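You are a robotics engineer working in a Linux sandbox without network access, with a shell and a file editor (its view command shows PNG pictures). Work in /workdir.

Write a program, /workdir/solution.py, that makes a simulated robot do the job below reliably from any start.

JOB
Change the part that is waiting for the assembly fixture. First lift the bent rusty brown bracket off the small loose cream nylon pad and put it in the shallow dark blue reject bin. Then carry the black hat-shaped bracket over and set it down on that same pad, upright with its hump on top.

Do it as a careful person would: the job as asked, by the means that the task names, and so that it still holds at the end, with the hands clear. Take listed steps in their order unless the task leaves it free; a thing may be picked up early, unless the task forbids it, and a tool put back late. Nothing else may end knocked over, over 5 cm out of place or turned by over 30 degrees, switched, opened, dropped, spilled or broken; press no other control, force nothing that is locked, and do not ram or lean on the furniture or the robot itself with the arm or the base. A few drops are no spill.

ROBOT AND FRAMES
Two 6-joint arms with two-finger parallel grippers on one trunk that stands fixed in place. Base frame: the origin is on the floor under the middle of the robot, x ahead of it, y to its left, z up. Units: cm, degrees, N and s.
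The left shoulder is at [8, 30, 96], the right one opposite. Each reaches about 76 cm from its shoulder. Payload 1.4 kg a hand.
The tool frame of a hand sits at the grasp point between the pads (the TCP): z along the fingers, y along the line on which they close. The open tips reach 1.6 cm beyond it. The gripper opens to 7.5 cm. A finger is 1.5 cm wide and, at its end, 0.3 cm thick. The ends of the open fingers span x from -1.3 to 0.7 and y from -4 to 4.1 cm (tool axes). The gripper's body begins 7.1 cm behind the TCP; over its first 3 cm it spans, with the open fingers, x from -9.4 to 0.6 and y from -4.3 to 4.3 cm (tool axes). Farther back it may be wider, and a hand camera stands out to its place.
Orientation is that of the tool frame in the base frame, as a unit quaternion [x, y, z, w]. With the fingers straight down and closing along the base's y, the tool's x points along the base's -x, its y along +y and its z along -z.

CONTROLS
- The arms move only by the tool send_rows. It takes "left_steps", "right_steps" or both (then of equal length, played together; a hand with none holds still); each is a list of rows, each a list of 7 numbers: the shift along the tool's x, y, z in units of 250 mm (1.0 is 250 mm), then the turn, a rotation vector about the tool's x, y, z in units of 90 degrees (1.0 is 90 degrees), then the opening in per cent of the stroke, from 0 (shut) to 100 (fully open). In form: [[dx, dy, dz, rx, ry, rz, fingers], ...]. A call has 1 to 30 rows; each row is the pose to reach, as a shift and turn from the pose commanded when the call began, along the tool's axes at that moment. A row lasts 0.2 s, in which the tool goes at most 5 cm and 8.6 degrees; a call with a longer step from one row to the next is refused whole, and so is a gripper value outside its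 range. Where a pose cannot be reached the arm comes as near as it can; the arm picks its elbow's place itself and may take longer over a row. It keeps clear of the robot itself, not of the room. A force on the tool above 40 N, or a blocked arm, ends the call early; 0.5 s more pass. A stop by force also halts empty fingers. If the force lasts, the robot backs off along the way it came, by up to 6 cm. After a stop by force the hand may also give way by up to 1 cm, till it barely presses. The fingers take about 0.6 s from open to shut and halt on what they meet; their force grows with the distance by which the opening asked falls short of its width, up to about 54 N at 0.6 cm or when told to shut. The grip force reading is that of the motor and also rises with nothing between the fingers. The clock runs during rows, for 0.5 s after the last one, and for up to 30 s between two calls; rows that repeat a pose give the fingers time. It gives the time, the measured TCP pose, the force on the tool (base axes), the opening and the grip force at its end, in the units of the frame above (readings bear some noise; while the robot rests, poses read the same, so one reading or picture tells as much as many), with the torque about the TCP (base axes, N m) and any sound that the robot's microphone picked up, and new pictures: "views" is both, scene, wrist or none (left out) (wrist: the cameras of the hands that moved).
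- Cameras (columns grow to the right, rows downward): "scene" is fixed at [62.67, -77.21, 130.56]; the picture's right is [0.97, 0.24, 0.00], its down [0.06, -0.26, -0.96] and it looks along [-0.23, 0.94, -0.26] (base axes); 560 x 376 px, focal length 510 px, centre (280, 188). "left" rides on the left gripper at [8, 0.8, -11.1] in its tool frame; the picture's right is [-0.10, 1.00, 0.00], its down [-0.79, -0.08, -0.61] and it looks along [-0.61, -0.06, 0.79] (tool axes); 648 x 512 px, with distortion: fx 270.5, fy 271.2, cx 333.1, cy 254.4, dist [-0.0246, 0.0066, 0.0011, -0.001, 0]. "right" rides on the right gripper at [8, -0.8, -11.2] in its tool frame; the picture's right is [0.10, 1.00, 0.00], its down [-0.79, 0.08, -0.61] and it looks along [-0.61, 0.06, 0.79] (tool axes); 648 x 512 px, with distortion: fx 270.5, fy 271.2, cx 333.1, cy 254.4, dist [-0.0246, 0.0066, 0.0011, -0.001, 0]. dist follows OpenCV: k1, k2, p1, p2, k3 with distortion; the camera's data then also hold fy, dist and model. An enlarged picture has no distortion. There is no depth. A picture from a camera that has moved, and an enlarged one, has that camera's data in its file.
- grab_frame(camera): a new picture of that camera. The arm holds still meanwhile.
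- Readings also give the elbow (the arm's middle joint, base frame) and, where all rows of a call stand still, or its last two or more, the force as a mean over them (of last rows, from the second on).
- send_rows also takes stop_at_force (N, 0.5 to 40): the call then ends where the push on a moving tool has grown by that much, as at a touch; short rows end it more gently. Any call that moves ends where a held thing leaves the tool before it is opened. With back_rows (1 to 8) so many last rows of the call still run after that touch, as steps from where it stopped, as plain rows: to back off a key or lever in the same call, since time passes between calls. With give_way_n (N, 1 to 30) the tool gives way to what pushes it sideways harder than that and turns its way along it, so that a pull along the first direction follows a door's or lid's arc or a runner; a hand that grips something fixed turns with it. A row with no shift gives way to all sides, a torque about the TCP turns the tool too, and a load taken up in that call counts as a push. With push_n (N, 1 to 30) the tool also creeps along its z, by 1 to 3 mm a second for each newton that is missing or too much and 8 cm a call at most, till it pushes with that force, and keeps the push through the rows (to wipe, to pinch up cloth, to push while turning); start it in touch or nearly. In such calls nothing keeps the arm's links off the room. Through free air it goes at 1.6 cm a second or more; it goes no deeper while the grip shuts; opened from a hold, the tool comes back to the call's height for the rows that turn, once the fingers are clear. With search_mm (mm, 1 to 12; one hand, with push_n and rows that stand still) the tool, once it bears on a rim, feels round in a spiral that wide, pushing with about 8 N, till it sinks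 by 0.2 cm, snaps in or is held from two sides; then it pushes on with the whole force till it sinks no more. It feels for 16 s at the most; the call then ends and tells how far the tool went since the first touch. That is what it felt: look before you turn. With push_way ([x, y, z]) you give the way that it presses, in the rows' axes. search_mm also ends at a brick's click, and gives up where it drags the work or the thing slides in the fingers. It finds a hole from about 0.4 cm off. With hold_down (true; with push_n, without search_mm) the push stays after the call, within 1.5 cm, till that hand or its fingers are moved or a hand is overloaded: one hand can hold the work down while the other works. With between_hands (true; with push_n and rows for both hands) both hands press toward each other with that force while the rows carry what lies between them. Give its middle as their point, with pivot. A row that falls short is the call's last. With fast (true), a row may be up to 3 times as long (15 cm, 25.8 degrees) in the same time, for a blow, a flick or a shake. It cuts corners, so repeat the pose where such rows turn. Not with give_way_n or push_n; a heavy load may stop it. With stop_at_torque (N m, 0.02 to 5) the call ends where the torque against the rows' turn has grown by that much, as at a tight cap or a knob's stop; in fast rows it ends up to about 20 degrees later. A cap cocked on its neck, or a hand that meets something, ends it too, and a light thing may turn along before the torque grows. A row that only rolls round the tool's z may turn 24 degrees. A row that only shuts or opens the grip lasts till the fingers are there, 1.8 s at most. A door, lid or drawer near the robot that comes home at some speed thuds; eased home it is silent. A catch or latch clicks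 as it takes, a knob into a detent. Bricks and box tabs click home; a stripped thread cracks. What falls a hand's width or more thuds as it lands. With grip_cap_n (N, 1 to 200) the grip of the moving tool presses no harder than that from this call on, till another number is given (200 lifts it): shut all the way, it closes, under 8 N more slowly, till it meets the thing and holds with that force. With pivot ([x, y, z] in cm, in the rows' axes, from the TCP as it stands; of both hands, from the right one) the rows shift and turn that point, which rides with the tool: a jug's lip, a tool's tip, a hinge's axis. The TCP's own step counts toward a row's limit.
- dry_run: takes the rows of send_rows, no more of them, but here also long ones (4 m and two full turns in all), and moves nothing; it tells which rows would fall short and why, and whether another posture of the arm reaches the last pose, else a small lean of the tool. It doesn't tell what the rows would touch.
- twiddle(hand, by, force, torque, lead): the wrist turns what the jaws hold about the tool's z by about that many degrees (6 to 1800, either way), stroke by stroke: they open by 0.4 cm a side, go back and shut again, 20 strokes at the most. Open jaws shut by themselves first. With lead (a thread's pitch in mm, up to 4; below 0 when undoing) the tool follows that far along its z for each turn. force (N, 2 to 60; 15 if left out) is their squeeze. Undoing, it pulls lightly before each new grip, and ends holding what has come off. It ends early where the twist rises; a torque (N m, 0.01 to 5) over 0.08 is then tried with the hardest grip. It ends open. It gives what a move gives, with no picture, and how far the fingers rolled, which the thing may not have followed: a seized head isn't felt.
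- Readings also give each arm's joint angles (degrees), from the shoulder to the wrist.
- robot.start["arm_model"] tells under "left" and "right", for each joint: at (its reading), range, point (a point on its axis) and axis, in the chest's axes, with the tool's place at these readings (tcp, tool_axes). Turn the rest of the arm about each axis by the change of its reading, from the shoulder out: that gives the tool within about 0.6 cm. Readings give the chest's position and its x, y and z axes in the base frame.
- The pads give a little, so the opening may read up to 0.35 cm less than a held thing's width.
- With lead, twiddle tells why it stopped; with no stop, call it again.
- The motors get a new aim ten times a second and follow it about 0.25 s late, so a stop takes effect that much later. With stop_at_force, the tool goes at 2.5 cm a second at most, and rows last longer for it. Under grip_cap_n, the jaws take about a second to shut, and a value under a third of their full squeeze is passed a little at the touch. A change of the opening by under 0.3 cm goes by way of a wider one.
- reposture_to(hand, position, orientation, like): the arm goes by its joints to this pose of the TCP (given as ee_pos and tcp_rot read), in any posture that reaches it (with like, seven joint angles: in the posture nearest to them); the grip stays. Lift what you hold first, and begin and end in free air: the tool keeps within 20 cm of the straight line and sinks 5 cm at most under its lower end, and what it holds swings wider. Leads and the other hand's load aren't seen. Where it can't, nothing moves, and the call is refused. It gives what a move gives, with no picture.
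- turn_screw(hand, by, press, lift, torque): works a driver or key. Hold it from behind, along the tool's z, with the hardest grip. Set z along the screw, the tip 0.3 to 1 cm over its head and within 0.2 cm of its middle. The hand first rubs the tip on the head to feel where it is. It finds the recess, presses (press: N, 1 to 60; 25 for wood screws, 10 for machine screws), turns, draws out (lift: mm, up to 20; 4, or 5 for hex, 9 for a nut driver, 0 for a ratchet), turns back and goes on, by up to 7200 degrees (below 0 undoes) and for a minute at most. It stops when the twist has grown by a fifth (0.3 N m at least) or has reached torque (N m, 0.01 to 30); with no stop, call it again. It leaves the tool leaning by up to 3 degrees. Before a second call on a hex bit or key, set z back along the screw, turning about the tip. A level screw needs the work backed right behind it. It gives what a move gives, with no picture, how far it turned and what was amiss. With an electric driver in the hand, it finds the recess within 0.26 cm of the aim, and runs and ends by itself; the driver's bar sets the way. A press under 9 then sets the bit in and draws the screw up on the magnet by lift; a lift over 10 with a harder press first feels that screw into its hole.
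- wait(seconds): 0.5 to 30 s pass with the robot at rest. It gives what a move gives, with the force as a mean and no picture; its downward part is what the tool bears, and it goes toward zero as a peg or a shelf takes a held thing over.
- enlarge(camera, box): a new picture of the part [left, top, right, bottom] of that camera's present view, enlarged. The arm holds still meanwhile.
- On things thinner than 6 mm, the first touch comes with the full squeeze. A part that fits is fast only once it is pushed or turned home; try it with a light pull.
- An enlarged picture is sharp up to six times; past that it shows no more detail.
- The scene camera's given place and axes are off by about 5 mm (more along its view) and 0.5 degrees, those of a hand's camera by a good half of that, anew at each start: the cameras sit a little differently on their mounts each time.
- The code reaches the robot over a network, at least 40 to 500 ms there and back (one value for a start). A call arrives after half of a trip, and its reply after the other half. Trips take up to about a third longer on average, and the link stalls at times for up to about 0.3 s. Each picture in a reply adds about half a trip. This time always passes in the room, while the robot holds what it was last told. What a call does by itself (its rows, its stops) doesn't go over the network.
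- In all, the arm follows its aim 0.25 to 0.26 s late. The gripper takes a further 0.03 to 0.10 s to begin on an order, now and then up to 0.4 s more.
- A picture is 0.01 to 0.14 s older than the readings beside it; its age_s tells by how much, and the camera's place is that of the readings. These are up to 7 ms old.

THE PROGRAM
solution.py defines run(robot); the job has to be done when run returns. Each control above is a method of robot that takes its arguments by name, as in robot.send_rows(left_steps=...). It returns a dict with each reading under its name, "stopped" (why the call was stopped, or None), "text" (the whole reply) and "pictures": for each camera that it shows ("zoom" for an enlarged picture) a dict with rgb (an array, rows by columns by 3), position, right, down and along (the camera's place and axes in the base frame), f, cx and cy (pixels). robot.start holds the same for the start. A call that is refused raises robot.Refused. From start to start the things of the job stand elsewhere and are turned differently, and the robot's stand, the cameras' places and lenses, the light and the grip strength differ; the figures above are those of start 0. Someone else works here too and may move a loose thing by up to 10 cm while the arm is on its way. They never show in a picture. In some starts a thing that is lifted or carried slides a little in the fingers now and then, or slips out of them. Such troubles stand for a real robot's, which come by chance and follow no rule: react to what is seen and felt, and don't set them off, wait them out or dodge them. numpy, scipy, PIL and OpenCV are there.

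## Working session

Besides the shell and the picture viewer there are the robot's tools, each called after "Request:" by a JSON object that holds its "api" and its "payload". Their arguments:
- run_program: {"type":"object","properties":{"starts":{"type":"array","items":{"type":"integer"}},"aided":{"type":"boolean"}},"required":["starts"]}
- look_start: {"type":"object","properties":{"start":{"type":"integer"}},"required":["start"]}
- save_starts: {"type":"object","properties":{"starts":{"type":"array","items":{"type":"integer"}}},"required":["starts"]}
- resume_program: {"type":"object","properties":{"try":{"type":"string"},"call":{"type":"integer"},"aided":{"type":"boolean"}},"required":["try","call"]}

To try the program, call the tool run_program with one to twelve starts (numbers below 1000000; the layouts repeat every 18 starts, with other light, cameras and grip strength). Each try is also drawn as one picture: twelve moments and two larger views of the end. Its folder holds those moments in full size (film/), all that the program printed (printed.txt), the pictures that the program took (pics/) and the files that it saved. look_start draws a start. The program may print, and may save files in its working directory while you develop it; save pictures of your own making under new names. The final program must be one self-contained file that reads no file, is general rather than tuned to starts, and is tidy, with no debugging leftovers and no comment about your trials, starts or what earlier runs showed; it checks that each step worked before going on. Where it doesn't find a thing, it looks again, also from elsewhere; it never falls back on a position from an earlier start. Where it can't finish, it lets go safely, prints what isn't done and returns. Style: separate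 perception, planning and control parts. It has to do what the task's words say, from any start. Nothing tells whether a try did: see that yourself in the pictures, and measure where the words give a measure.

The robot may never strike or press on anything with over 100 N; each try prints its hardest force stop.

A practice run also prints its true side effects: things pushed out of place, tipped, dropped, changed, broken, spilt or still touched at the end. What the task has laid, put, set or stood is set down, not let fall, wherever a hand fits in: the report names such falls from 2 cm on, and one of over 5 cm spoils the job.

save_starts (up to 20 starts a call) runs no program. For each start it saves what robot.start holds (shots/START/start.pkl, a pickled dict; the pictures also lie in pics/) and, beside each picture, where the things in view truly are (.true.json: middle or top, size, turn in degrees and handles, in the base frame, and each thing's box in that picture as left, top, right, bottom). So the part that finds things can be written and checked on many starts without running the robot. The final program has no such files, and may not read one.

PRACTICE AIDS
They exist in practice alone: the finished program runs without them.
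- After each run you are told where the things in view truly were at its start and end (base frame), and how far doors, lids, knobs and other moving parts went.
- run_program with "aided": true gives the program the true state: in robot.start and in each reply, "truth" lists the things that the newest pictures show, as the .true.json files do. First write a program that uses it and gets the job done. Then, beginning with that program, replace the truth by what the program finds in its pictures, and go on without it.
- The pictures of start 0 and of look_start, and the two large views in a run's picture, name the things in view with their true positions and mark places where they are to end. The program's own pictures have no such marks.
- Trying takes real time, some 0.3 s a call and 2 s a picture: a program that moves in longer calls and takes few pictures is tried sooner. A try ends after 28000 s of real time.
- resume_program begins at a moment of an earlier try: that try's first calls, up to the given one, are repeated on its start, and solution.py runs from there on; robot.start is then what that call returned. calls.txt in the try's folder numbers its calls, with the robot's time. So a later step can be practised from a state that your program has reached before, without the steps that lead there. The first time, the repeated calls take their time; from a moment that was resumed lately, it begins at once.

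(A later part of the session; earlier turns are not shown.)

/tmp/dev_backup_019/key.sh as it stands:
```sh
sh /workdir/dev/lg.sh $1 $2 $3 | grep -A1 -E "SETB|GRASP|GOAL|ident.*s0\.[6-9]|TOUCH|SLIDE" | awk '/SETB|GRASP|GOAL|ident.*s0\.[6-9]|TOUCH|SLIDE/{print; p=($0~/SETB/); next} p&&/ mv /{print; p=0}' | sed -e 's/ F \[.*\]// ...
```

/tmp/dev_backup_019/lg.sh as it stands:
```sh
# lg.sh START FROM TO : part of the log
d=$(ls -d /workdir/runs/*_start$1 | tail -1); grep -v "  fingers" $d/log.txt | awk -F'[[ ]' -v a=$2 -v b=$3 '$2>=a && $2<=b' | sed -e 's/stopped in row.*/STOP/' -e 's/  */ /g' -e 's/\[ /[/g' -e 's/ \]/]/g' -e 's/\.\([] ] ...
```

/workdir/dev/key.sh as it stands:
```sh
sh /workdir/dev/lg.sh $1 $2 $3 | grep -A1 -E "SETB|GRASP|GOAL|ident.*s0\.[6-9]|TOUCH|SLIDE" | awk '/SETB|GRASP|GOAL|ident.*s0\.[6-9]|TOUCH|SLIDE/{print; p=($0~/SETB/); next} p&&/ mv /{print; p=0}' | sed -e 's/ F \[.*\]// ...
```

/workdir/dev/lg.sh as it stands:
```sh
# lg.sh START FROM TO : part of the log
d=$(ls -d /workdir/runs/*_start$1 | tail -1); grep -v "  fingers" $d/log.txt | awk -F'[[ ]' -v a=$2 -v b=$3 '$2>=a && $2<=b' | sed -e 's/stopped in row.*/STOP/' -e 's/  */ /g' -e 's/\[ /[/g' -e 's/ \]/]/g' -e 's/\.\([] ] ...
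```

```bash
cd /workdir && cat dev/p5_plan.py
```

```text
# ======================================================================================
# Planning
# ======================================================================================

DOWN = pose(np.diag([-1, 1, -1]), 0)
OPENING = 6.4
HOVER, CARRY = 5.5, 3.4
LEAST_SPARE, GOOD_SPARE = 0.8, 2.5
LEAST_ROOM, GOOD_ROOM = 0.0, 3.0
STOPOVER_COST, BLIND_COST, SNAG_COST = 2.0, 3.0, 2.0
LOW_SLIP_COST, HIGH_SLIP_COST = 1.2, 7.0
CLEAREST_SIGHT = unit(np.array([-0.25, 0.0, 1.0]))

# A grasp is the tool's pose in the bracket's frame, with the fingers' gap on the bracket and their opening before.
# A target is a set of poses for a bracket, each with its cost, in the frame of the thing that is its base
# (None: in the base frame).
Grasp = namedtuple("Grasp", "frame cost gap opening parts", defaults=(BRACKET_WIDTH, OPENING, (RUSTY, HAT)))
Target = namedtuple("Target", "base poses costs")


def attitude(heading, lean):
    """The tool's orientation with the fingers leaning from straight down toward a heading."""
    return turn("z", heading) @ turn("y", -lean) @ DOWN


def backed_off(tool, height):
    """The tool pose raised within the plane of its fingers."""
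    closing = tool[:3, 1]
    return shift(*height * unit((0, 0, 1) - closing * closing[2])) @ tool


def grasp_error(tool, wanted):
    """How far a tool pose is from the wanted one: along the finger pads, across them and above it."""
    miss, closing = (tool - wanted)[:3, 3], wanted[:3, 1]
    return abs(miss @ unit(np.cross(closing, UP))), abs(miss @ closing), miss[2]


class Arm:
    """What an arm can reach, and the tool poses at which it has snagged on something."""

    def __init__(self, start, tool):
        model = start["arm_model"][tool.side]
        chest = pose(np.transpose(start["chest axes"]), start["chest position"])
        swivel, shoulder, _, elbow, bend, cross, roll = np.array(model["point"])
        wrist = roll + np.multiply(model["axis"][6], (cross - roll) @ model["axis"][6])
        self.tool, self.snags = tool, []
        self.foot = apply(chest, [(*swivel[:2], shoulder[2])])[0]
        self.shoulder = np.linalg.norm((shoulder - swivel)[:2])
        self.upper, self.fore, self.neck = np.linalg.norm([elbow - shoulder, bend - elbow, wrist - bend], axis=1)
        self.wrist = model["tool_axes"] @ (wrist - model["tcp"])
        bent = np.degrees(np.arccos(unit(bend - elbow) @ unit(wrist - bend)))
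        self.most_bend = bent + model["range"][4][1] - model["at"][4]
        self.most_roll = model["range"][6][1]

    def heading(self, point):
        return np.degrees(np.arctan2(point[1] - self.foot[1], point[0] - self.foot[0]))

    def spare(self, frames):
        """About how far (cm) each tool pose is from the arm's limits; negative beyond them."""
        frames = self.tool.as_read(frames)
        wrist = apply(frames, [self.wrist])[..., 0, :] - self.foot
        out = unit(wrist * (1, 1, 0))
        pitch = np.arctan2((frames[..., :3, 2] * out).sum(-1), frames[..., 2, 2]) % (2 * np.pi)
        ahead = (wrist * out).sum(-1) - self.shoulder - self.neck * np.sin(pitch)
        above = wrist[..., 2] - self.neck * np.cos(pitch)
        span = np.hypot(ahead, above)
        fold = np.arccos(np.clip((span ** 2 + self.fore ** 2 - self.upper ** 2) / (2 * span * self.fore), -1, 1))
        least_fold = pitch - np.arctan2(ahead, above) - np.radians(self.most_bend)
        elbow = self.fore * np.sin(np.clip(least_fold, 0, np.pi / 2))
        most_span = sum(np.sqrt(np.maximum(link ** 2 - elbow ** 2, 0)) for link in (self.upper, self.fore))
        facing = (frames[..., :3, 0] * out).sum(-1) * np.cos(pitch) - frames[..., 2, 0] * np.sin(pitch)
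        roll = np.degrees(np.arccos(np.clip(facing, -1, 1)))
        return np.min([most_span - span, span - 15, np.degrees(fold - least_fold) / 3,
                       (self.most_roll - roll) / 10], axis=0)

    def within_reach(self, frame):
        """The tool pose, leant outward as far as the arm needs to get there."""
        axis = unit(np.cross(frame[:3, 3] - self.foot, (0, 0, 1)))
        leant = np.repeat(frame[None], 160, axis=0)
        leans = Rotation.from_rotvec(np.outer(np.arange(160) / 2, axis), degrees=True)
        leant[:, :3, :3] = leans.as_matrix() @ frame[:3, :3]
        return leant[np.minimum(self.spare(leant), LEAST_SPARE).argmax()]


def outline_points(kind):
    low, high = kind.shape.corners.min(0), kind.shape.corners.max(0)
    return np.array(box(np.linspace(low[0], high[0], 5), (low[1], high[1]), (low[2], high[2])))


def hand_room(bench, tools, part, opening):
    """The room round the hand at each tool pose, not counting the part that it handles.

    Near the fingertips, which the hand camera guides, a gap to the table or the pad counts for more.
    """
    points = apply(tools, hand_points(opening))
    weight = np.clip(12 / np.linalg.norm(hand_points(opening)[:, ::2], axis=1), 1, 6)
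    ground = points[..., 2] - TABLE_Z
    if PAD in bench.poses:
        ground = np.minimum(ground, bench.distance(PAD, points))
    gaps = [(ground + 0.4) * weight - 0.4]
    gaps += [bench.distance(kind, points) for kind in bench.poses if kind not in (part, PAD)]
    if bench.back is not None:
        gaps.append(bench.fixture_distance(points))
    return np.min(gaps, axis=(0, -1))


def part_room(bench, frames, part):
    points = apply(frames, outline_points(part))
    return np.min([bench.distance(kind, points) for kind in bench.poses if kind is not part], axis=(0, -1))


def view_room(bench, tools, points):
    """By how much the line from the hand camera to a point clears the bin's walls."""
    return bench.distance(BIN, np.linspace(points, apply(tools, [CAMERA_PLACE])[..., 0, :], 20)).min(0)


def shortfall(value, least, good):
    """A cost that is nil where a value is good, grows below that and is infinite below the least."""
    return np.where(value < least, np.inf, np.square(np.maximum(good - value, 0) / (good - least)))


def reach_costs(arm, tools):
    """The cost of each tool pose for how far it leans and for its nearness to the arm's limits and to snags."""
    costs = 5 * shortfall(arm.spare(tools), -0.5, GOOD_SPARE) + shortfall(tilt(tools), 122, 160)
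    for snag in arm.snags:
        costs += SNAG_COST * ((level_distance(tools, snag) < 3.5) & (tools[..., :3, 0] @ snag[:3, 0] > 0.96))
    return costs


def room_costs(bench, tools, part, opening):
    return 10 * shortfall(hand_room(bench, tools, part, opening), LEAST_ROOM, GOOD_ROOM)


def cheapest(arm, bench, tools, costs, part, opening):
    """The least total cost among tool poses with costs of their own, and the index of that pose."""
    costs, best = costs + reach_costs(arm, tools), (np.inf, 0)
    order = np.argsort(costs)
    for first in range(0, len(order), 200):
        batch = order[first:first + 200]
        if costs[batch[0]] >= best[0]:
            break
        totals = costs[batch] + room_costs(bench, tools[batch], part, opening)
        best = min(best, (totals.min(), batch[totals.argmin()]))
    return best


def pinch(heading, lean, depth):
    """A tool pose with the fingertips over the origin, their lowest corners at a depth."""
    frame = attitude(0, lean)
    middle, *tips = apply(frame, [(0.1, 0, 1.2), *FINGER_TIP])
    return turn("z", heading) @ shift(-middle[0], 0, depth - min(tip[2] for tip in tips)) @ frame


def spanning_pinch(heading, lean, roll):
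    """A pinch on the rusty bracket from the tip of its bent flange to the far shoulder of its hump."""
    corners = apply(turn("y", -roll), RUSTY.shape.corners)
    shoulder = apply(turn("y", -roll), [(-2.16, 0, BRACKET_HEIGHT / 2)])[0]
    middle = (shoulder[0] + corners[:, 0].max()) / 2
    return turn("y", roll) @ shift(middle) @ pinch(heading, lean, shoulder[2] - 1.1)


def bracket_grasps():
    """Ways to hold a bracket, whichever way up it lies."""
    grasps, over = [], turn("x", 180)
    for along, across in ((0, 90), (180, -90)):
        # Upright: across its width, by the walls of its hump, or spanning, which lets the hand lean sideways.
        for lean in range(0, 60, 4):
            steep = 0.02 * max(20 - lean, 0)
            grasps.append(Grasp(pinch(along, lean, -0.8), steep))
            grasps.append(Grasp(pinch(across, lean, -0.3), steep, 4.8, 6.2))
            grasps.append(Grasp(spanning_pinch(across, lean, 19), steep + 1.6, 6.5, STROKE, (RUSTY,)))
        for lean in range(12, 56, 8):
            # Propped on something: across its width, less deep.
            grasps.append(Grasp(pinch(along, lean, -0.1), 1.5))
            # Upside down: across its width, or from inside a wall to the tip of its flange.
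            grasps += [Grasp(shift(x) @ over @ pinch(along, lean, -0.5), 1.0) for x in (-2.3, 2.3)]
            grasps.append(Grasp(shift(3.3) @ over @ pinch(across, lean, -0.6), 1.0, 2.3, 4.2, (RUSTY,)))
            grasps.append(Grasp(shift(-3.3) @ over @ pinch(across, lean, -0.3), 2.0, 2.2, 4.2))
            # On its edge: by the walls of its hump, or from its top to the sole of a flange.
            for edge in (turn("x", 90), turn("x", -90)):
                grasps.append(Grasp(shift(z=0.4) @ edge @ pinch(across, lean, 0.9), 1.0, 4.9, OPENING))
                grasps.append(Grasp(shift(-2.3) @ edge @ pinch(along, lean, -0.3), 1.0, BRACKET_HEIGHT, 4.2))
    return grasps


def let_down(kind, spots, costs, rests, height):
    """Poses, with costs, of a bracket at spots of a level surface: on a rest, or on an edge from which it tips there.

    The given costs are by rest and spot.
    """
    slopes = {0: product(range(-36, 37, 12), (-19, -10, 0, 10)), 180: product(range(-24, 25, 12), (-12, 0, 12))}
    poses, totals = [], []
    for rest, cost in zip(rests, np.broadcast_to(costs, (len(rests), len(spots)))):
        able = np.isfinite(cost)
        for across, along in slopes.get(rest, [(0, 0)]):
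            poses.append(spots[able] @ resting(kind, turn("x", across) @ turn("y", along) @ turn("x", rest), height))
            totals.append(cost[able] + (across / 30) ** 2 + abs(along) / 15 + (rest != 0))
    return np.concatenate(poses), np.concatenate(totals)


def bin_target():
    """Poses of the rusty bracket on the bin's floor, any way up."""
    empty = Bench()
    empty.poses[BIN] = shift(z=TABLE_Z + BIN_HEIGHT / 2)
    spots = np.array([shift(x, y) @ turn("z", yaw) for x, y, yaw in
                      box(np.linspace(-5, 5, 11), np.linspace(-10.5, 10.5, 8), range(0, 360, 18))])
    poses, costs = let_down(RUSTY, spots, 0.0, RUSTY.rests, TABLE_Z + BIN_FLOOR)
    costs += 5 * shortfall(part_room(empty, poses, RUSTY), 1.5, GOOD_ROOM + 0.5)
    able = np.isfinite(costs)
    return Target(BIN, inverse(empty.poses[BIN]) @ poses[able], costs[able])


def pad_target():
    """Poses of the hat on the pad. Laid across, it would drop over the pad; along a diagonal it bears best."""
    yaws = np.arange(0, 360, 4)
    skew = np.abs((yaws + 90) % 180 - 90)
    poses = np.array([shift(z=(PAD_HEIGHT + BRACKET_HEIGHT) / 2) @ turn("z", yaw) for yaw in yaws])
    return Target(PAD, poses[skew <= 60], np.square((skew[skew <= 60] - 34) / 22))


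GRASPS = bracket_grasps()


def pick_costs(arms, bench, part, frames):
    """The cost of taking a part up at each of its poses, by arm, grasp and pose."""
    table = np.full((len(arms), len(GRASPS), len(frames)), np.inf)
    for (a, arm), (g, grasp) in product(enumerate(arms), enumerate(GRASPS)):
        if part in grasp.parts:
            tools = frames @ grasp.frame
            table[a, g] = grasp.cost + reach_costs(arm, tools)
            tips = np.concatenate(mirrored(FINGER_TIP, grasp.gap))
            table[a, g, bench.distance(PAD, apply(tools, tips)).min(-1) < 0.1] = np.inf
            able = np.isfinite(table[a, g])
            if able.any():
                blind = view_room(bench, tools[able], frames[able, :3, 3]) < 0.5
                table[a, g, able] += room_costs(bench, tools[able], part, grasp.opening) + BLIND_COST * blind
    return table


def placed(bench, target):
    return target.poses if target.base is None else bench.poses[target.base] @ target.poses


def firm(grasp):
    """Only across its width is a bracket held by parallel faces; off sloping ones it soon slips once it slides."""
    return grasp.gap == BRACKET_WIDTH


def slip_costs(bench, part, target):
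    """The cost of each grasp for how easily it loses the part, which is worst on the high way over the bin's rim."""
    stays_low = target.base is not BIN or (part in bench.poses and bench.in_bin(bench.poses[part]))
    return np.where([firm(grasp) for grasp in GRASPS], 0, LOW_SLIP_COST if stays_low else HIGH_SLIP_COST)


def onward_costs(arms, bench, part, target, picks):
    """The cost of bringing a part to a target, by arm and grasp, for those that can take it up."""
    table, frames = np.full(picks.shape[:2], np.inf), placed(bench, target)
    for a, g in np.argwhere(np.isfinite(picks).any(-1)):
        table[a, g] = cheapest(arms[a], bench, frames @ GRASPS[g].frame, target.costs, part, GRASPS[g].opening)[0]
    return table + slip_costs(bench, part, target)


def free_spots(bench, part):
    """Spots on the open table in front of the fixture where a part fits, and their costs; the edge is dearer."""
    xs, ys = bench.back - np.array([17.5, 14, 10]), bench.poses[PAD][1, 3] + np.arange(-24, 25, 2)
    spots = np.array([shift(x, y) @ turn("z", yaw) for x, y, yaw in box(xs, ys, range(0, 360, 15))])
    spots = spots[bench.bin_outline(spots[:, :3, 3]) > 0]
    spots = spots[part_room(bench, spots @ resting(part, np.eye(4)), part) > 2.5]
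    return spots, np.interp(spots[:, 0, 3], xs, (2.5, 0.9, 0))


def table_target(bench, part):
    return Target(None, *let_down(part, *free_spots(bench, part), part.rests, TABLE_Z))


def stopover(arms, bench, part, target, rests):
    """Poses on the table, each with the cost of taking the part up again there and bringing it to a target."""
    spots, costs = free_spots(bench, part)
    frames = np.concatenate([spots @ resting(part, turn("x", rest)) for rest in rests])
    picks = pick_costs(arms, bench, part, frames)
    onward = (picks + onward_costs(arms, bench, part, target, picks)[..., None]).min((0, 1))
    return Target(None, *let_down(part, spots, STOPOVER_COST + costs + onward.reshape(len(rests), -1), rests, TABLE_Z))


def plan_pick(arms, bench, part, target):
    """Which arm is to take a part, and where it is to bring it first; None if there is no way."""
    picks = pick_costs(arms, bench, part, bench.poses[part][None])

    def option(first):
        totals = (picks[..., 0] + onward_costs(arms, bench, part, first, picks)).min(1)
        return totals.min(), totals.argmin(), first

    best = option(target)
    if best[0] > picks.min() + STOPOVER_COST:
        rests = part.rests if tilt(bench.poses[part]) > 45 else part.rests[:1]
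        best = min(best, option(stopover(arms, bench, part, target, rests)), key=lambda choice: choice[0])
    return best[1:] if np.isfinite(best[0]) else None


def moving_costs(arm, tools):
    """A small cost for turning and shifting the hand, which keeps a choice from changing for nothing."""
    turning = np.linalg.norm(tools[..., :3, :3] - arm.tool.frame[:3, :3], axis=(-2, -1))
    return 0.7 * (np.minimum(turning, 1) + np.minimum(level_distance(tools, arm.tool.frame) / 6, 1) ** 2)


def choose_grasp(arm, bench, part, target):
    """The best grasp for bringing a part to a target; None if there is none."""
    picks = pick_costs([arm], bench, part, bench.poses[part][None])
    costs = picks[0, :, 0] + onward_costs([arm], bench, part, target, picks)[0]
    costs += moving_costs(arm, bench.poses[part] @ np.array([grasp.frame for grasp in GRASPS]))
    return GRASPS[costs.argmin()] if np.isfinite(costs.min()) else None


def release_opening(tool):
    return min(round(tool.gap + 1.5, 1), STROKE)


def choose_goal(arm, bench, target):
    """The target cut down to its best pose for what the arm holds; the cost is infinite if there is none."""
    tool = arm.tool
    tools = placed(bench, target) @ tool.grip
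    costs = target.costs + moving_costs(arm, tools)
    cost, index = cheapest(arm, bench, tools, costs, tool.held, release_opening(tool))
    return Target(target.base, target.poses[index] if np.isfinite(cost) else None, cost)


def leg(arm, start, end):
    """Tool poses along a straight line, with heading, roll and lean changing evenly."""
    ends = [np.append(frame[:3, 3], Rotation.from_matrix((frame @ DOWN)[:3, :3]).as_euler("ZXY"))
            for frame in (start, end)]
    distance, angle = separation(start, end)
    steps = np.linspace(*ends, 2 + int(max(distance, angle / 4)))[1:]
    return [arm.within_reach(pose(Rotation.from_euler("ZXY", step[3:]).as_matrix(), step[:3]) @ DOWN) for step in steps]


def way_room(arm, bench, stations):
    """The least room round the hand and what it holds, on straight legs from station to station."""
    tool = arm.tool
    tools = np.concatenate([leg(arm, a, b) for a, b in zip([stations[0], *stations], stations)])
    room = hand_room(bench, tools, tool.held, round(tool.gap, 1) if tool.held else STROKE).min()
    return min(room, 1.5 * part_room(bench, tools @ inverse(tool.grip), tool.held).min()) if tool.held else room


def route(arm, bench, end):
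    """Stations on the way to a pose: up, across (in a bow toward the robot if need be) and down.

    A held part may fall, so it keeps low and over the table, and makes do with the room that there is at the ends.
    """
    start, options = arm.tool.frame, []
    enough, climbing_cost, front = GOOD_ROOM, 1, -np.inf
    if arm.tool.held:
        enough = np.clip(min(way_room(arm, bench, [frame]) for frame in (start, end)) - 0.4, 0.7, GOOD_ROOM - 0.5)
        climbing_cost, front = 4, bench.back - bench.DEPTH + 6
    detours = product((0, 1, *range(2, 17, 2)), (0, 6, 12))
    for extra, bow in sorted(detours, key=lambda detour: climbing_cost * detour[0] + detour[1]):
        tops = [raised(frame, max(start[2, 3], end[2, 3]) + extra - frame[2, 3]) for frame in (start, end)]
        stations = [tops[0], *(shift(x=-np.clip(top[0, 3] - front, 0, bow)) @ top for top in tops if bow), tops[1]]
        room = way_room(arm, bench, stations)
        if room >= enough:
            return [*stations, end]
        options.append((room - (extra + bow) / 50, [*stations, end]))
    room, stations = max(options, key=lambda option: option[0])
    return stations if room > 1 else None


def drawn_out(arm, bench):
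    """The tool pose drawn back from the fixture to over the open table, as far as the things there allow."""
    start = arm.tool.frame
    enough = min(way_room(arm, bench, [start]), GOOD_ROOM) - 0.5
    distance = arm.tool.load[0, 3] - (bench.back - bench.DEPTH / 2)
    ends = (shift(x=-step) @ start for step in np.arange(distance, 2, -1))
    return next((end for end in ends if way_room(arm, bench, [start, end, raised(end, BIN_HEIGHT)]) > enough), start)


def home_pose(arm):
    return shift(arm.foot[0] + 18.5, arm.foot[1], TABLE_Z + 15) @ attitude(0, 12)


def viewpoint(arm, bench, point):
    """A tool pose high over the table from which the hand camera sees a point clear of the fingers, and its cost."""
    toward = shift(point[0], point[1], TABLE_Z + 15) @ turn("z", arm.heading(point))
    tools = np.array([arm.within_reach(toward @ shift(x, y) @ attitude(heading, 12))
                      for x, y, heading in box(range(-28, 5, 4), (-7, 0, 7), (-30, 0, 30))])
    sight = apply(inverse(tools), [point])[:, 0] - CAMERA_PLACE
    costs = 40 * (1 - unit(sight) @ CLEAREST_SIGHT) + np.linalg.norm(sight, axis=1) / 20
    costs += shortfall(arm.spare(tools), 0.5, LEAST_SPARE) + shortfall(tilt(tools), 115, 160)
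    costs += shortfall(hand_room(bench, tools, None, STROKE), GOOD_ROOM - 1, GOOD_ROOM + 1)
    costs += level_distance(tools, arm.tool.frame) / 60
    if BIN in bench.poses:
        costs += np.maximum(GOOD_ROOM - view_room(bench, tools, point), 0)
    return tools[costs.argmin()], costs.min()
```

```bash
cd /workdir && cat dev/p7_job.py
```

```text
# ======================================================================================
# The job
# ======================================================================================

class Job:
    ATTEMPTS = 14

    def __init__(self, robot):
        self.bench = Bench()
        self.scene = Camera(robot, "scene")
        self.hands = [Hand(robot, side, self.bench) for side in SIDES]
        self.arms = [hand.arm for hand in self.hands]
        self.hand = self.hands[0]
        self.bin_in_scene = None

    def use(self, hand):
        """Give the work to one hand; the other keeps out of its way."""
        if hand is not self.hand:
            self.hand.go_home()
        self.hand = hand
        return hand

    def note(self, kind, found, camera):
        """Enter where a thing was seen. A hand camera tells a slope less well than the scene camera."""
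        propped = kind in (RUSTY, HAT) and level_distance(self.bench.poses.get(PAD, found.pose), found.pose) < 7
        doubt = 5 if camera is self.scene else 7 if propped else 14
        self.bench.poses[kind] = self.bench.grounded(kind, found.pose, doubt)
        if kind is BIN:
            self.bin_in_scene = found.pose

    def look_from_above(self, point):
        """Bring a hand camera to where it sees a point of the table; False if none can get there."""
        hands = [self.hand] if self.hand.tool.held else self.hands
        frames, costs = zip(*(viewpoint(hand.arm, self.bench, np.array([*point, TABLE_Z + 1.5])) for hand in hands))
        best = np.argmin(costs)
        if np.isfinite(costs[best]):
            self.use(hands[best]).travel(frames[best])
        return np.isfinite(costs[best])

    def locate(self, kind):
        """Find a thing, from one lookout after another; None stands for the scene camera.

        A doubtful sighting tells where to look next. A thing that was lost has to show in a hand camera,
        where a clear sighting will do if it is at a place where the thing was proven to be.
        """
        bench, lost, hints = self.bench, kind in self.bench.poses, []
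        proven = [bench.poses[kind]] if lost else []
        lookouts = [bench.poses[kind][:2, 3], None, bench.poses[BIN][:2, 3]] if lost else [None]
        lookouts += [((bench.back or 56) - 10, y) for y in (-15, -38, 8, 30, -27, -3, 50)]
        while lookouts:
            point = lookouts.pop(0)
            if point is None and not self.hand.tool.held:
                self.hand.go_home()
            if point is not None and not self.look_from_above(point):
                continue
            camera = self.scene if point is None else self.hand.camera
            found = search(camera, bench, kind)
            if found.support > kind.proof:
                proven.append(found.pose)
            if found.support > min(kind.proof, CLEAR) and near(found, proven) and not (lost and point is None):
                return self.note(kind, found, camera)
            if found.support > kind.proof - 0.25 and not near(found, hints):
                hints.append(found.pose)
                lookouts.insert(0 if point is None else 1, found.pose[:2, 3])
        raise GiveUp(f"no camera finds the {kind.name}")

    def survey(self):
        for hand in self.hands:
            hand.stand_by()
        self.locate(BIN)
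        self.locate(RUSTY)
        self.bench.poses[PAD] = pad_under(self.bench.poses[RUSTY])
        self.bench.back = self.bench.poses[PAD][0, 3] + 3
        self.locate(HAT)

    def follow_bin(self):
        """Check with the scene camera whether the bin has left its place, and if so note the new one; True if so."""
        known = self.bin_in_scene
        view = self.scene.zoom(known[:3, 3], 1.8 * BIN.shape.radius)
        stayed = fit_edges(view, BIN.shape, known, (0.02,) * 6, BIN.cue, slack=0.1)
        if shown(stayed):
            return False
        found = best_of([track(view, BIN, known, 1.5, sway=1), identify(view, BIN, known[:3, 3], BIN.rests)])
        moved = shown(found, max(stayed.support + 0.2, 0.4)) and level_distance(found.pose, known) > 1.5
        if moved:
            self.note(BIN, found, self.scene)
        return moved

    def glance(self, kind, reach):
        """Look with the hand camera where a thing should be."""
        camera, known = self.hand.camera, self.bench.poses[kind]
        view = camera.grab() if kind is BIN else camera.zoom((known[:3, 3] + self.hand.tool.frame[:3, 3]) / 2, 10)
        return track(view, kind, known, reach, camera.blockers() + self.bench.blockers(kind))

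    def sight(self, kind, reach):
        """Bring the hand and a thing near it into agreement; False if its camera doesn't show the thing."""
        found = self.glance(kind, reach)
        clear = shown(found, CERTAIN if kind is PAD else CLEAR)
        frame = self.hand.tool.align(found.pose, self.bench.poses[kind]) if clear else None
        if frame is not None:
            self.bench.poses[kind] = frame
        return frame is not None

    def pick(self, part, target):
        """Take a part up, looking at it anew at each stage of the way down."""
        hand, bench = self.hand, self.bench

        def look(reach):
            if not self.sight(part, reach) and view_room(bench, hand.tool.frame, bench.poses[part][:3, 3]) > 0.5:
                raise Setback(f"the {part.name} is not where it was")

        def choose():
            best = choose_grasp(hand.arm, bench, part, target)
            if best is None:
                raise Setback(f"the {hand.tool.side} hand has no grasp on the {part.name}")
            hand.opening = max(best.opening, OPENING)
            return best

        def above(height):
            return hand.arm.within_reach(backed_off(bench.poses[part] @ grasp.frame, height))

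        def approach():
            if bench.in_bin(bench.poses[part]):
                hand.travel(raised(above(HOVER), BIN_HEIGHT - 2))
                self.sight(BIN, 3.5)
                hand.settle(above(HOVER), 0.5, 0.8)
            else:
                hand.travel(above(HOVER))
                self.follow_bin()
            look(4.0)

        grasp = choose()
        approach()
        grasp = choose()
        if not hand.is_at(above(HOVER), 2.5, 20):
            approach()
        hand.settle(above(HOVER - 1), 1.0, 2.0)
        hand.opening = grasp.opening
        hand.settle(above(2.9), 0.5, 0.8)
        look(2.0)
        hand.settle(above(2.4), 0.3, 1.2)
        for _ in range(3):
            hand.settle(above(0), 0.2, 0.15)
            look(1.5)
            along, across, up = grasp_error(hand.tool.frame, above(0))
            if along < 0.7 and across < 0.4 and up < 0.3:
                hand.seize(part, grasp)
                hand.lift(CARRY)
                hand.check_hold()
                return
            if max(along, across, up) > 1.2:
                break
        hand.arm.snags.append(above(0))
        raise Setback(f"the fingers did not get round the {part.name}")

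    def aim(self, target):
        goal = choose_goal(self.hand.arm, self.bench, target)
        if not np.isfinite(goal.costs):
            raise Setback(f"the {self.hand.tool.held.name} cannot be set down as it is held")
        return goal

    def tool_at(self, goal, height):
        return raised(placed(self.bench, goal) @ self.hand.tool.grip, height)

    def carry(self, target):
        """Bring the held part over its target, as low as it can go, and give the goal there."""
        hand, base, height = self.hand, target.base, CARRY
        if base is BIN:
            goal, height = self.aim(target), BIN_HEIGHT + 2.5
            if not self.bench.in_bin(hand.tool.load):
                hand.move(drawn_out(hand.arm, self.bench))
            elif way_room(hand.arm, self.bench, [hand.tool.frame, self.tool_at(goal, 2)]) > 0.8:
                return goal
        for _ in range(4):
            hand.travel(self.tool_at(self.aim(target), height))
            self.follow_bin()
            if base is None:
                hand.check_hold()
            elif not self.sight(base, 3.5) and base is PAD:
                if height > HOVER:
                    raise Setback("the pad is not where it was")
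                height = HOVER + 0.5
                continue
            goal = self.aim(target)
            if hand.is_at(self.tool_at(goal, height), 3.5, 25):
                hand.settle(self.tool_at(goal, height), 0.8, 1.3)
                return goal
        raise Setback(f"the {hand.tool.held.name} did not come over its place")

    def place(self, target):
        """Set the held part down at a target, let go and check that it lies there."""
        hand, bench, part = self.hand, self.bench, self.hand.tool.held
        goal = self.carry(target)
        if goal.base is BIN and not bench.in_bin(hand.tool.load):
            hand.settle(self.tool_at(goal, 7), 0.6, 1.2)
            if self.follow_bin():
                raise Setback("the bin has moved")
        hand.settle(self.tool_at(goal, 2), 0.4, 0.9)
        if goal.base is PAD:
            found = self.glance(PAD, 0.6)
            if found.seen > 0.15 and found.support < 0.3:
                raise Setback("the pad is not under the hat bracket")
        elif view_room(bench, hand.tool.frame, hand.tool.load[:3, 3]) > 1.5:
            hand.check_hold()
        if goal.base is not BIN:
            hand.settle(self.tool_at(goal, 1.5), 0.25, 1.5)
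        if not hand.touch_down(self.tool_at(goal, 0)[2, 3], 0.9 if goal.base is PAD else 2.5):
            raise Setback(f"the {part.name} did not come to rest where it should")
        hand.let_go()
        hand.lift(BIN_HEIGHT + 2 if goal.base is BIN else HOVER)
        found = self.glance(part, 2.5)
        if not shown(found, CLEAR) and self.look_from_above(bench.poses[part][:2, 3]):
            found = self.glance(part, 3.5)
        if not shown(found, CLEAR):
            raise Setback(f"the {part.name} does not show where it was set down")
        self.note(part, found, self.hand.camera)

    def shed(self, part):
        """After a slip, empty the hand: a part that is still caught askew in it is let down where there is room."""
        hand, bench = self.hand, self.bench
        if hand.shut(SOFT_GRIP) > SHEET / 2:
            into_bin = part is RUSTY and bench.over_bin(hand.tool.frame)
            goal = self.aim(bin_target() if into_bin else table_target(bench, part))
            hand.travel(self.tool_at(goal, HOVER))
            hand.touch_down(self.tool_at(goal, 0)[2, 3], 1.0)
        hand.let_go()

    def recover(self, part):
        """After a setback: get the hand clear and see anew where things are."""
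        hand = self.hand
        if hand.slipped:
            self.shed(part)
        height = 9 if hand.tool.held and not self.bench.over_bin(hand.tool.frame) else 14
        hand.lift(max(TABLE_Z + height - hand.tool.frame[2, 3], 0))
        self.follow_bin()
        if not hand.tool.held:
            hand.open(OPENING)
            self.locate(part)
        elif part is RUSTY:
            hand.check_hold()
        elif not self.sight(PAD, 3.5):
            self.locate(PAD)

    def arrived(self, part):
        if self.hand.tool.held:
            return False
        frame = self.bench.poses[part]
        if part is RUSTY:
            return self.bench.in_bin(frame)
        centred = level_distance(frame, self.bench.poses[PAD]) < 1.3
        return centred and tilt(frame) < 1 and lowest(HAT, frame) > TABLE_Z + 1

    def advance(self, part, target):
        """Bring a part to its target, or to a stopover if that takes another hand or grasp; False if there's no way."""
        first = target
        if not self.hand.tool.held:
            self.follow_bin()
            plan = plan_pick(self.arms, self.bench, part, target)
            if plan is None:
                return False
            index, first = plan
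            self.use(self.hands[index])
            self.pick(part, first)
            self.follow_bin()
        if not np.isfinite(choose_goal(self.hand.arm, self.bench, first).costs):
            first = stopover(self.arms, self.bench, part, target, part.rests)
        self.place(first)
        return True

    def bring(self, part, target):
        """Go on until a part has been set down at its target. One that has fallen is taken up again."""
        unsure = False
        for _ in range(self.ATTEMPTS):
            try:
                if unsure:
                    self.recover(part)
                if self.arrived(part) and not self.bench.fallen[part]:
                    return
                advanced = self.advance(part, target)
                if unsure and not advanced:
                    break
                unsure = not advanced
            except Setback as setback:
                print(f"Looking again: {setback}.")
                unsure = True
        if not self.arrived(part):
            raise GiveUp(f"the hands cannot get the {part.name} to its place")
        if self.bench.fallen[part]:
            print(f"The {part.name} fell into its place and could not be taken up to be set down.")

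    def withdraw(self):
        """Put down what a hand still holds, and get the hands clear."""
        try:
            if self.hand.slipped:
                self.shed(self.hand.tool.held)
            if self.hand.tool.held:
                self.place(table_target(self.bench, self.hand.tool.held))
            self.hand.go_home()
        except Setback as setback:
            print(f"The hands may not be clear: {setback}.")


def run(robot):
    job = Job(robot)
    to_do = ["the rusty bracket is not in the reject bin", "the hat bracket is not on the pad"]
    try:
        job.survey()
        job.bring(RUSTY, bin_target())
        to_do.pop(0)
        job.bring(HAT, pad_target())
        print("Done: the rusty bracket is in the reject bin and the hat bracket stands on the pad.")
    except (GiveUp, Setback, robot.Refused) as reason:
        print(f"Not done: {' and '.join(to_do)} ({reason}).")
    job.withdraw()
```

```bash
cd /workdir && cat dev/p4_state.py dev/p6_control.py
```

```text
class Tool:
    """Where a hand is: its readings, corrected by what its camera has shown of their error.

    The error is a drift in position and a twist that stays with the arm while the wrist rolls.
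    """

    def __init__(self, start, side):
        model = start["arm_model"][side]
        self.side, self.roll_sense = side, np.sign(np.dot(model["axis"][-1], model["tool_axes"][2]))
        self.twist, self.drift = np.eye(4), np.eye(4)
        self.held, self.grip, self.roll = None, None, 0.0
        self.read(start)

    def read(self, reply):
        rotation = Rotation.from_quat(reply[f"{self.side}_tcp_rot"]).as_matrix()
        self.reading = pose(rotation, reply[f"{self.side}_ee_pos"])
        self.gap = reply[f"{self.side}_finger_gap"]
        roll = self.roll_sense * reply[f"{self.side}_joint angles"][-1]
        self.twist = turn("z", self.roll - roll) @ self.twist @ turn("z", roll - self.roll)
        self.roll = roll

    @property
    def frame(self):
        return self.drift @ self.reading @ self.twist

    @property
    def load(self):
        """The pose of the held thing; the grip is the tool's pose in that thing's frame."""
        return self.frame @ inverse(self.grip)

    def as_read(self, frames):
        return inverse(self.drift) @ frames @ inverse(self.twist)

    def align(self, seen, known):
        """Correct the hand's pose by a thing seen from it; gives the thing's pose, or None if they don't agree.

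        A difference too large for an error of the readings means that the thing has slid. Then only its slope
        and its height tell about the hand.
        """
        relative = inverse(self.frame) @ seen
        upright = swung(self.frame, seen[:3, :3] @ known[2, :3], UP, self.frame[:3, 3])
        slid = raised(upright, known[2, 3] - (upright @ relative)[2, 3])
        for frame, most in ((known @ inverse(relative), (2.5, 10)), (slid, (3.2, 14))):
            if np.less(separation(self.reading, frame), most).all():
                self.twist = pose(self.reading[:3, :3].T @ frame[:3, :3], 0)
                self.drift = shift(*(frame - self.reading)[:3, 3])
                return frame @ relative
        return None


class Camera:
    """The scene camera, and what it shares with those on the hands."""

    def __init__(self, robot, name):
        self.robot, self.name = robot, name
        self.wide = View(robot.start["pictures"][name])
        self.place = self.wide.frame

    @property
    def frame(self):
        return self.place

    def blockers(self):
        return []

    def view(self, picture):
        return View(picture, self.frame)

    def grab(self):
        return self.view(self.robot.grab_frame(camera=self.name)["pictures"][self.name])

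    def zoom(self, point, radius):
        """An enlarged view of what lies within a radius of a point."""
        self.wide.frame = self.frame
        size = self.wide.size
        extent = size * np.clip(2 * radius * self.wide.scale(point) / size.mean(), 1 / 6, 0.95)
        corner = np.clip(self.wide.project(point) - extent / 2, 0, size - extent)
        reply = self.robot.enlarge(camera=self.name, box=[int(v) for v in (*corner, *(corner + extent))])
        return self.view(reply["pictures"]["zoom"])


class HandCamera(Camera):
    """A camera on a hand; it learns how it sits on its mount from where it sees the fingers."""

    SLIDES = ((0, 0), (0.25, 0.5), (0.5, 0), (0.9, 0.4), (0.6, 1.0), (1.1, 1.3))
    SWIVELS = (0, -9, 9, -18, 18)

    def __init__(self, robot, tool):
        super().__init__(robot, tool.side)
        self.tool = tool
        self.mount = inverse(tool.reading) @ self.place
        self.offsets = []

    @property
    def frame(self):
        error = np.median(self.offsets, axis=0) if self.offsets else np.zeros(3)
        return self.tool.frame @ shift(*-error) @ self.mount

    def blockers(self):
        tool = self.tool
        hand = [(finger_shape(tool.gap, 0.12), tool.frame), (PALM, tool.frame)]
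        return hand + [(tool.held.shape, tool.load)] if tool.held else hand

    def view(self, picture):
        self.tool.reading = camera_frame(picture) @ inverse(self.mount)
        fingers_free = not self.tool.held and self.tool.gap > 5.7 and self.tool.frame[2, 3] > TABLE_Z + 3.8
        if fingers_free and "dist" not in picture:
            found = finger_offset(View(picture, self.mount), self.tool.gap)
            if found is not None:
                self.offsets.append(found[:3, 3])
        if self.tool.held:
            self.regauge(View(picture, inverse(self.tool.frame) @ self.frame))
        return super().view(picture)

    def regauge(self, view):
        """Measure, by a view in the tool frame, how the held thing sits; a slide has to fit clearly better."""
        kind, before = self.tool.held, inverse(self.tool.grip)
        fingers = [(finger_shape(self.tool.gap, 0.12), np.eye(4))]

        def fit(start, sway, slack):
            return fit_edges(view, kind.shape, start, (1, 1, 1, sway, sway, sway), kind.cue, fingers, slack)

        found = fit(before, 5, 0.05)
        for swivel, (x, z) in product(self.SWIVELS, self.SLIDES):
            if found.detail > 0.72:
                break
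            slid = fit(displaced(before, np.array((x, 0, z, 0, swivel, 0))), 0.1, 0.25)
            if slid.detail > found.detail + 0.08:
                found = fit(slid.pose, 5, 0.05)
        if min(found.detail, found.seen) > PLAUSIBLE:
            self.tool.grip = inverse(found.pose)


def box_distance(local, half):
    """Distance of points from a box round the origin; negative inside it."""
    beyond = np.array([np.abs(local[..., axis]) - size for axis, size in enumerate(half)])
    return np.sqrt(np.square(np.maximum(beyond, 0)).sum(0)) + np.minimum(beyond.max(0), 0)


class Bench:
    """Where the things were last seen. The fixture begins at x = back, a little behind the pad."""

    DEPTH = 22.0
    FIXTURE_TOP = TABLE_Z + 17

    def __init__(self):
        self.poses = {}
        self.handled, self.fallen = set(), {RUSTY: False, HAT: False}
        self.back = None

    def local(self, kind, points):
        return apply(inverse(self.poses[kind]), points)

    def bin_outline(self, points):
        """Level distance of points from the bin's mouth; negative inside it."""
        return box_distance(self.local(BIN, points)[..., :2], np.array([BIN_WIDTH, BIN_LENGTH]) / 2 - 1.2) - 1.2

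    def over_bin(self, frame):
        return BIN in self.poses and self.bin_outline([frame[:3, 3]])[0] < 0

    def in_bin(self, frame):
        return self.over_bin(frame) and frame[2, 3] < TABLE_Z + BIN_HEIGHT - 3

    def area(self, kind):
        """The points of the table where a thing could be."""
        xs = np.arange(26.0, 82) if self.back is None else np.arange(self.back - self.DEPTH - 2, self.back + 4)
        grid = np.array(box(xs, np.arange(-62.0, 72), [TABLE_Z]))
        return grid[self.bin_outline(grid) > 0] if kind in (HAT, PAD) else grid

    def rests(self, kind):
        """The ways a thing may lie: upright, until the robot has had it in hand."""
        return kind.rests if kind in self.handled else kind.rests[:1]

    def blockers(self, *but):
        return [(BIN_WALLS if kind is BIN else kind.shape, frame) for kind, frame in self.poses.items()
                if kind not in but]

    def grounded(self, kind, frame, within):
        """The pose levelled and set on the surface that bears the thing there."""
        frame, surface = levelled(kind, frame, within), TABLE_Z
        if kind in (RUSTY, HAT) and self.in_bin(frame):
            surface += BIN_FLOOR
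        elif kind in (RUSTY, HAT) and PAD in self.poses and np.abs(frame[2, :3]).max() > 0.9999:
            surface += PAD_HEIGHT * (level_distance(frame, self.poses[PAD]) < 2.7)
        return resting(kind, frame, surface)

    def distance(self, kind, points):
        """Distance of points from a thing; from the bin, that from its walls and the space under its lip."""
        if kind is not BIN:
            low, high = kind.shape.corners.min(0), kind.shape.corners.max(0)
            return box_distance(self.local(kind, points) - (low + high) / 2, (high - low) / 2)
        outline, above = self.bin_outline(points), points[..., 2] - TABLE_Z - BIN_HEIGHT
        beside = np.maximum(outline - BIN_LIP, BIN_TAPER * np.minimum(above, 0) / BIN_HEIGHT - 0.4 - outline)
        return np.hypot(np.maximum(beside, 0), np.maximum(above, 0)) + np.minimum(np.maximum(beside, above), 0)

    def fixture_distance(self, points):
        """Distance of points from the fixture, which leaves some room round each small thing."""
        room = np.maximum(self.back - points[..., 0], points[..., 2] - self.FIXTURE_TOP)
        for kind, frame in self.poses.items():
            if kind is not BIN and not self.in_bin(frame):
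                room = np.maximum(room, -box_distance(points[..., :2] - frame[:2, 3], np.array([8, 12])))
        return room


def search(camera, bench, kind):
    """Look for a thing in all that a camera sees of the table.

    A sighting counts for less if it is of only part of the thing or of the wrong colour.
    """
    view, best, rests, area = camera.grab(), Sighting(None), bench.rests(kind), bench.area(kind)
    blockers = camera.blockers() + bench.blockers(kind, PAD)

    def in_area(point):
        return np.linalg.norm((area - point)[:, :2], axis=1).min() < 4

    for spot in list(filter(in_area, ranked_spots(view, kind, area, rests, blockers)))[:5]:
        close = camera.zoom(spot, 1.8 * kind.shape.radius)
        found = identify(close, kind, spot, rests, blockers)
        support = found.support * min(0.4 + 0.75 * found.seen, 1) * colour_match(close, kind, found.pose, blockers)
        if support > best.support and in_area(found.pose[:3, 3]) and abs(lowest(kind, found.pose) - TABLE_Z) < 3.5:
            best = found._replace(support=support)
        if best.support > CERTAIN:
            break
    return best


def pad_under(rusty):
    """Where the pad is while the rusty bracket sits astride it."""
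    yaw = np.degrees(np.arctan2(rusty[1, 0], rusty[0, 0]))
    return resting(PAD, shift(*rusty[:3, 3]) @ turn("z", yaw) @ shift(x=0.2) @ turn("z", 90))


# ======================================================================================
# Control
# ======================================================================================

TRAVEL_PACE, LIFTING_PACE, CAREFUL_PACE = (2.8, 6.0), (1.0, 3.0), (0.6, 3.0)
GUARD_FORCE, SOFT_GRIP, FULL_GRIP = 24, 18, 200
FEELING_STEP, LIGHT_PRESS, FIRM_PRESS, JOINT_PLAY = 0.55, 0.4, 1.5, 1.2


class Setback(Exception):
    """A step went wrong; the job may go on after another look."""


class GiveUp(Exception):
    """The job cannot be finished."""


def paced(frames, pace):
    """A path cut into rows that start and end softly; pace is the most cm and degrees in a row."""
    steps = [offset(a, b) for a, b in zip(frames, frames[1:])]
    effort = np.cumsum([0] + [np.max(np.linalg.norm(step.reshape(2, 3), axis=1) / pace) + 1e-6 for step in steps])
    eased = (1 - np.cos(np.linspace(0, np.pi, int(np.pi / 2 * effort[-1]) + 3)[1:])) / 2
    marks = np.minimum(np.interp(eased * effort[-1], effort, range(len(frames))), len(steps) - 1e-6)
    return [displaced(frames[int(mark)], steps[int(mark)] * (mark % 1)) for mark in marks]


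class Hand:
    """One arm with its gripper and camera."""

    def __init__(self, robot, side, bench):
        self.robot, self.bench = robot, bench
        self.tool = Tool(robot.start, side)
        self.camera = HandCamera(robot, self.tool)
        self.arm = Arm(robot.start, self.tool)
        self.opening, self.least_gap = STROKE, None

    @property
    def slipped(self):
        """Whether the fingers have shut further than the thing that they took up would let them."""
        return self.tool.held and not self.least_gap

    def send(self, readings, **options):
        """Play tool poses, as the robot reads them, as rows; gives the reason if it stopped early."""
        tool = self.tool
        steps = inverse(tool.reading) @ np.array(readings)
        turns = Rotation.from_matrix(steps[:, :3, :3]).as_rotvec(degrees=True)
        rows = np.column_stack([steps[:, :3, 3] / 25, turns / 90, np.full(len(steps), 100 * self.opening / STROKE)])
        try:
            reply = self.robot.send_rows(**{f"{tool.side}_steps": rows.tolist()}, **options)
        except self.robot.Refused as refusal:
            raise Setback(f"a move was refused ({refusal})") from None
        tool.read(reply)
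        if self.least_gap and (tool.gap < self.least_gap or "left the tool" in (reply["stopped"] or "")):
            self.least_gap = None
            raise Setback(f"the {tool.held.name} has slipped")
        return reply["stopped"]

    def glide(self, end, pace, **options):
        """Go straight toward a pose; gives the reason if the robot stopped early."""
        rows = self.tool.as_read(paced([self.tool.frame, *leg(self.arm, self.tool.frame, end)], pace))
        for first in range(0, len(rows), 30):
            stopped = self.send(rows[first:first + 30], **options)
            if stopped:
                return stopped
        return None

    def is_at(self, end, distance, angle):
        return np.less(separation(self.tool.frame, self.arm.within_reach(end)), (distance, angle)).all()

    def move(self, end, pace=TRAVEL_PACE):
        """Go straight to a pose through free air."""
        if self.is_at(end, 1.2, 4):
            return
        stopped = self.glide(end, pace)
        if not stopped and not self.is_at(end, 2.5, 6):
            stopped = self.glide(end, pace)
        if stopped or not self.is_at(end, 3, 15):
            self.arm.snags.append(end)
            raise Setback(f"the {self.tool.side} hand did not get through ({stopped or 'it fell short'})")

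    def travel(self, end):
        """Go to a pose over and round whatever is in the way."""
        stations = route(self.arm, self.bench, end)
        if stations is None:
            raise Setback(f"the {self.tool.side} hand has no clear way")
        for station in stations:
            self.move(station)

    def settle(self, end, tolerance, leeway=0.0):
        """Go slowly and straight to a pose, and make up for what the soft joints leave over.

        A small turn, and a difference in height within the leeway, are left as they are.
        """
        end, stops = self.arm.within_reach(end), 0

        def remainder():
            miss = offset(self.tool.frame, end)
            miss[2] *= abs(miss[2]) > leeway
            miss[3:] *= np.linalg.norm(miss[3:]) > 2.5
            return miss

        way, short = unit(remainder()[:3]), np.inf
        for share in (1.0, 0.8, 0.7, 0.7):
            if np.linalg.norm(remainder()) < tolerance:
                return
            aim = displaced(self.tool.frame, share * remainder())
            stops += bool(self.glide(aim, CAREFUL_PACE, stop_at_force=GUARD_FORCE))
            before, short = short, remainder()[:3] @ way
            if stops > 1 or (short > 3 and not stops) or (min(before, short) > 1.2 and before - short < 0.2):
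                self.arm.snags.append(end)
                raise Setback(f"the {self.tool.side} hand has met something")

    def nudge(self, height):
        """Raise the arm's aim by a little; gives how far the hand has followed."""
        start = self.tool.reading
        self.send([raised(start, height * share) for share in (0.5, 1, 1)])
        return self.tool.reading[2, 3] - start[2, 3]

    def touch_down(self, height, leeway):
        """Lower the hand till it stays behind its aim, then ease off; False if that is not near the given height.

        The higher up it stalls, the more firmly it presses, since the joints may merely stick.
        """
        above, pressed, play = self.tool.frame[2, 3] - height, 0.0, JOINT_PLAY
        while above > -leeway and pressed < play + np.clip(above + 0.2, LIGHT_PRESS, FIRM_PRESS):
            sunk = -self.nudge(-FEELING_STEP)
            above, pressed = above - sunk, pressed + FEELING_STEP - sunk
            if sunk > 0.4 * FEELING_STEP:
                pressed = play = 0.0
        risen = self.nudge(pressed)
        if risen > 0.4:
            self.nudge(-risen)
        return -leeway < above < max(leeway - 0.7, 1.2)

    def lift(self, height):
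        self.move(raised(self.tool.frame, height), LIFTING_PACE)

    def shut(self, force):
        """Shut the fingers as far as they go; gives their gap."""
        self.opening = 0.0
        self.send([self.tool.reading] * 5, grip_cap_n=force)
        return self.tool.gap

    def seize(self, kind, grasp):
        """Shut the fingers on a thing, which centres it between them, and check by their gap that they have it.

        Sloping faces get a soft grip, as a hard one may squeeze them out.
        """
        tool, planned = self.tool, inverse(grasp.frame)
        self.bench.handled.add(kind)
        if abs(self.shut(FULL_GRIP if firm(grasp) else SOFT_GRIP) - grasp.gap) > 0.6:
            self.open(grasp.opening)
            raise Setback(f"the fingers did not close on the {kind.name}")
        miss = offset(planned, inverse(tool.frame) @ self.bench.poses.pop(kind))
        tool.held, tool.grip = kind, inverse(displaced(planned, miss * (1, 0, 1, 0, 1, 0)))
        self.least_gap = grasp.gap - 1.2

    def check_hold(self):
        """Take a close picture of the held thing, from which the camera measures how it sits."""
        self.camera.zoom(self.tool.frame[:3, 3], 9)

    def let_go(self):
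        """Open the fingers, and note the thing that they had as lying under them."""
        kind = self.tool.held
        self.bench.poses[kind] = self.bench.grounded(kind, self.tool.load, 45)
        self.bench.fallen[kind] = self.slipped
        self.open(release_opening(self.tool))

    def open(self, opening):
        self.tool.held, self.least_gap, self.opening = None, None, opening
        for _ in range(3):
            self.send([self.tool.reading] * 3)
            if self.tool.gap > opening - 0.4:
                return
        raise Setback(f"the {self.tool.side} fingers did not open")

    def stand_by(self):
        """Draw back from the table's edge and rise above it."""
        home = home_pose(self.arm)
        back = shift(x=min(home[0, 3] - self.tool.frame[0, 3], 0)) @ self.tool.frame
        for station in (back, raised(back, home[2, 3] - back[2, 3]), home):
            self.move(station)

    def go_home(self):
        if separation(self.tool.frame, home_pose(self.arm))[0] > 3:
            self.travel(home_pose(self.arm))
```

```bash
cd /workdir && cat runs/030_start217/printed.txt | tail -20; sh dev/key.sh 217 0 400; ls runs/030_start217
```

```text
Looking again: the hat bracket is not where it was.
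Looking again: the right hand has no grasp on the hat bracket.
Not done: the hat bracket is not on the pad (the hands cannot get the hat bracket to its place).
[6 9s] identify reject bin [48.4 42.3 95.4] y163 t0 s0.76 v0.95 
[9 9s] identify rusty [57.8 13.1 92.1] y-89 t11 s0.63 v1.00 
[10 9s] identify rusty [56.1 36.6 95.4] y-43 t3 s0.61 v0.44 
[13 17s] identify rusty [58.2 12.4 91.9] y-89 t13 s0.77 v1.00 
[14 17s] identify rusty [58.2 12.4 91.9] y-89 t13 s0.80 v0.99 
[15 17s] identify rusty [58.2 12.4 91.9] y-89 t13 s0.81 v0.99 
[18 25s] identify hat [62.9 -14.2 88] y-11 t12 s0.79 v0.56 
[19 25s] identify hat [57.6 2.3 91.1] y170 t0 s0.97 v1.00 
[20 25s] GRASP rusty left [57.8 12.7 93.5] h1 r-13 l28 op6.2 c0.0 sp3.5 rm3.4
[24 42s] GRASP rusty left [57.8 12.7 93.5] h1 r-13 l28 op6.2 c0.0 sp3.3 rm3.4
[36 58s] GOAL None [46.9 8.3 92.6] h-1 r-0 l29 [47.2 8.2 91.2] y-90 t0 c4.0 sp9.1 rm5.2
[39 60s] GOAL None [46.9 8.3 92.6] h-1 r-0 l29 [47.2 8.2 91.2] y-90 t0 c3.1 sp9.1 rm5.2
[47 70s] TOUCH True above 0.08 leeway 2.5 load [47.1 8 91.2] y-90 t1
[51 74s] GRASP rusty left [47.2 8 92.1] h-91 r0 l16 op6.4 c0.1 sp3.0 rm2.9
[54 82s] GRASP rusty left [47.2 8 92.1] h-91 r0 l16 op6.4 c0.1 sp3.5 rm2.9
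[66 98s] GOAL reject bin [47.1 38.4 92.5] h-90 r-0 l15 [47.1 38 91.5] y-89 t0 c1.2 sp1.6 rm3.0
[70 104s] GOAL reject bin [46.1 38.6 92.4] h-90 r-0 l15 [46.1 38.3 91.5] y-89 t0 c0.8 sp1.6 rm3.0
[81 122s] TOUCH True above -0.24 leeway 2.5 load [46.2 38.5 91.2] y-89 t1
[85 128s] GRASP hat left [57 2.4 91.9] h-10 r-0 l36 op6.4 c0.0 sp2.3 rm3.8
[90 138s] SETBACK the hat is not where it was
[91 142s] mv l 11 [57.2 2.3 104] h-10 r-4 l48 err [-0.2 0 -1.4] 2 gap 6.45 
[97 146s] identify hat [62.8 -5.8 91.4] y-10 t1 s0.82 v1.00 
[99 155s] GRASP hat right [62.1 -5.7 91.9] h-10 r0 l44 op6.4 c0.0 sp1.0 rm2.6
[103 163s] SETBACK the right hand has no grasp on the hat
[104 166s] mv r 11 [61.5 -5.6 104] h-8 r13 l57 err [0.3 -0.3 -0.3] 1 gap 6.4 
[111 175s] identify hat [64.6 -4.4 91.3] y171 t3 s0.88 v1.00 
calls.txt
film
film.png
fits.pkl
log.txt
pics
printed.txt
solution.py
```

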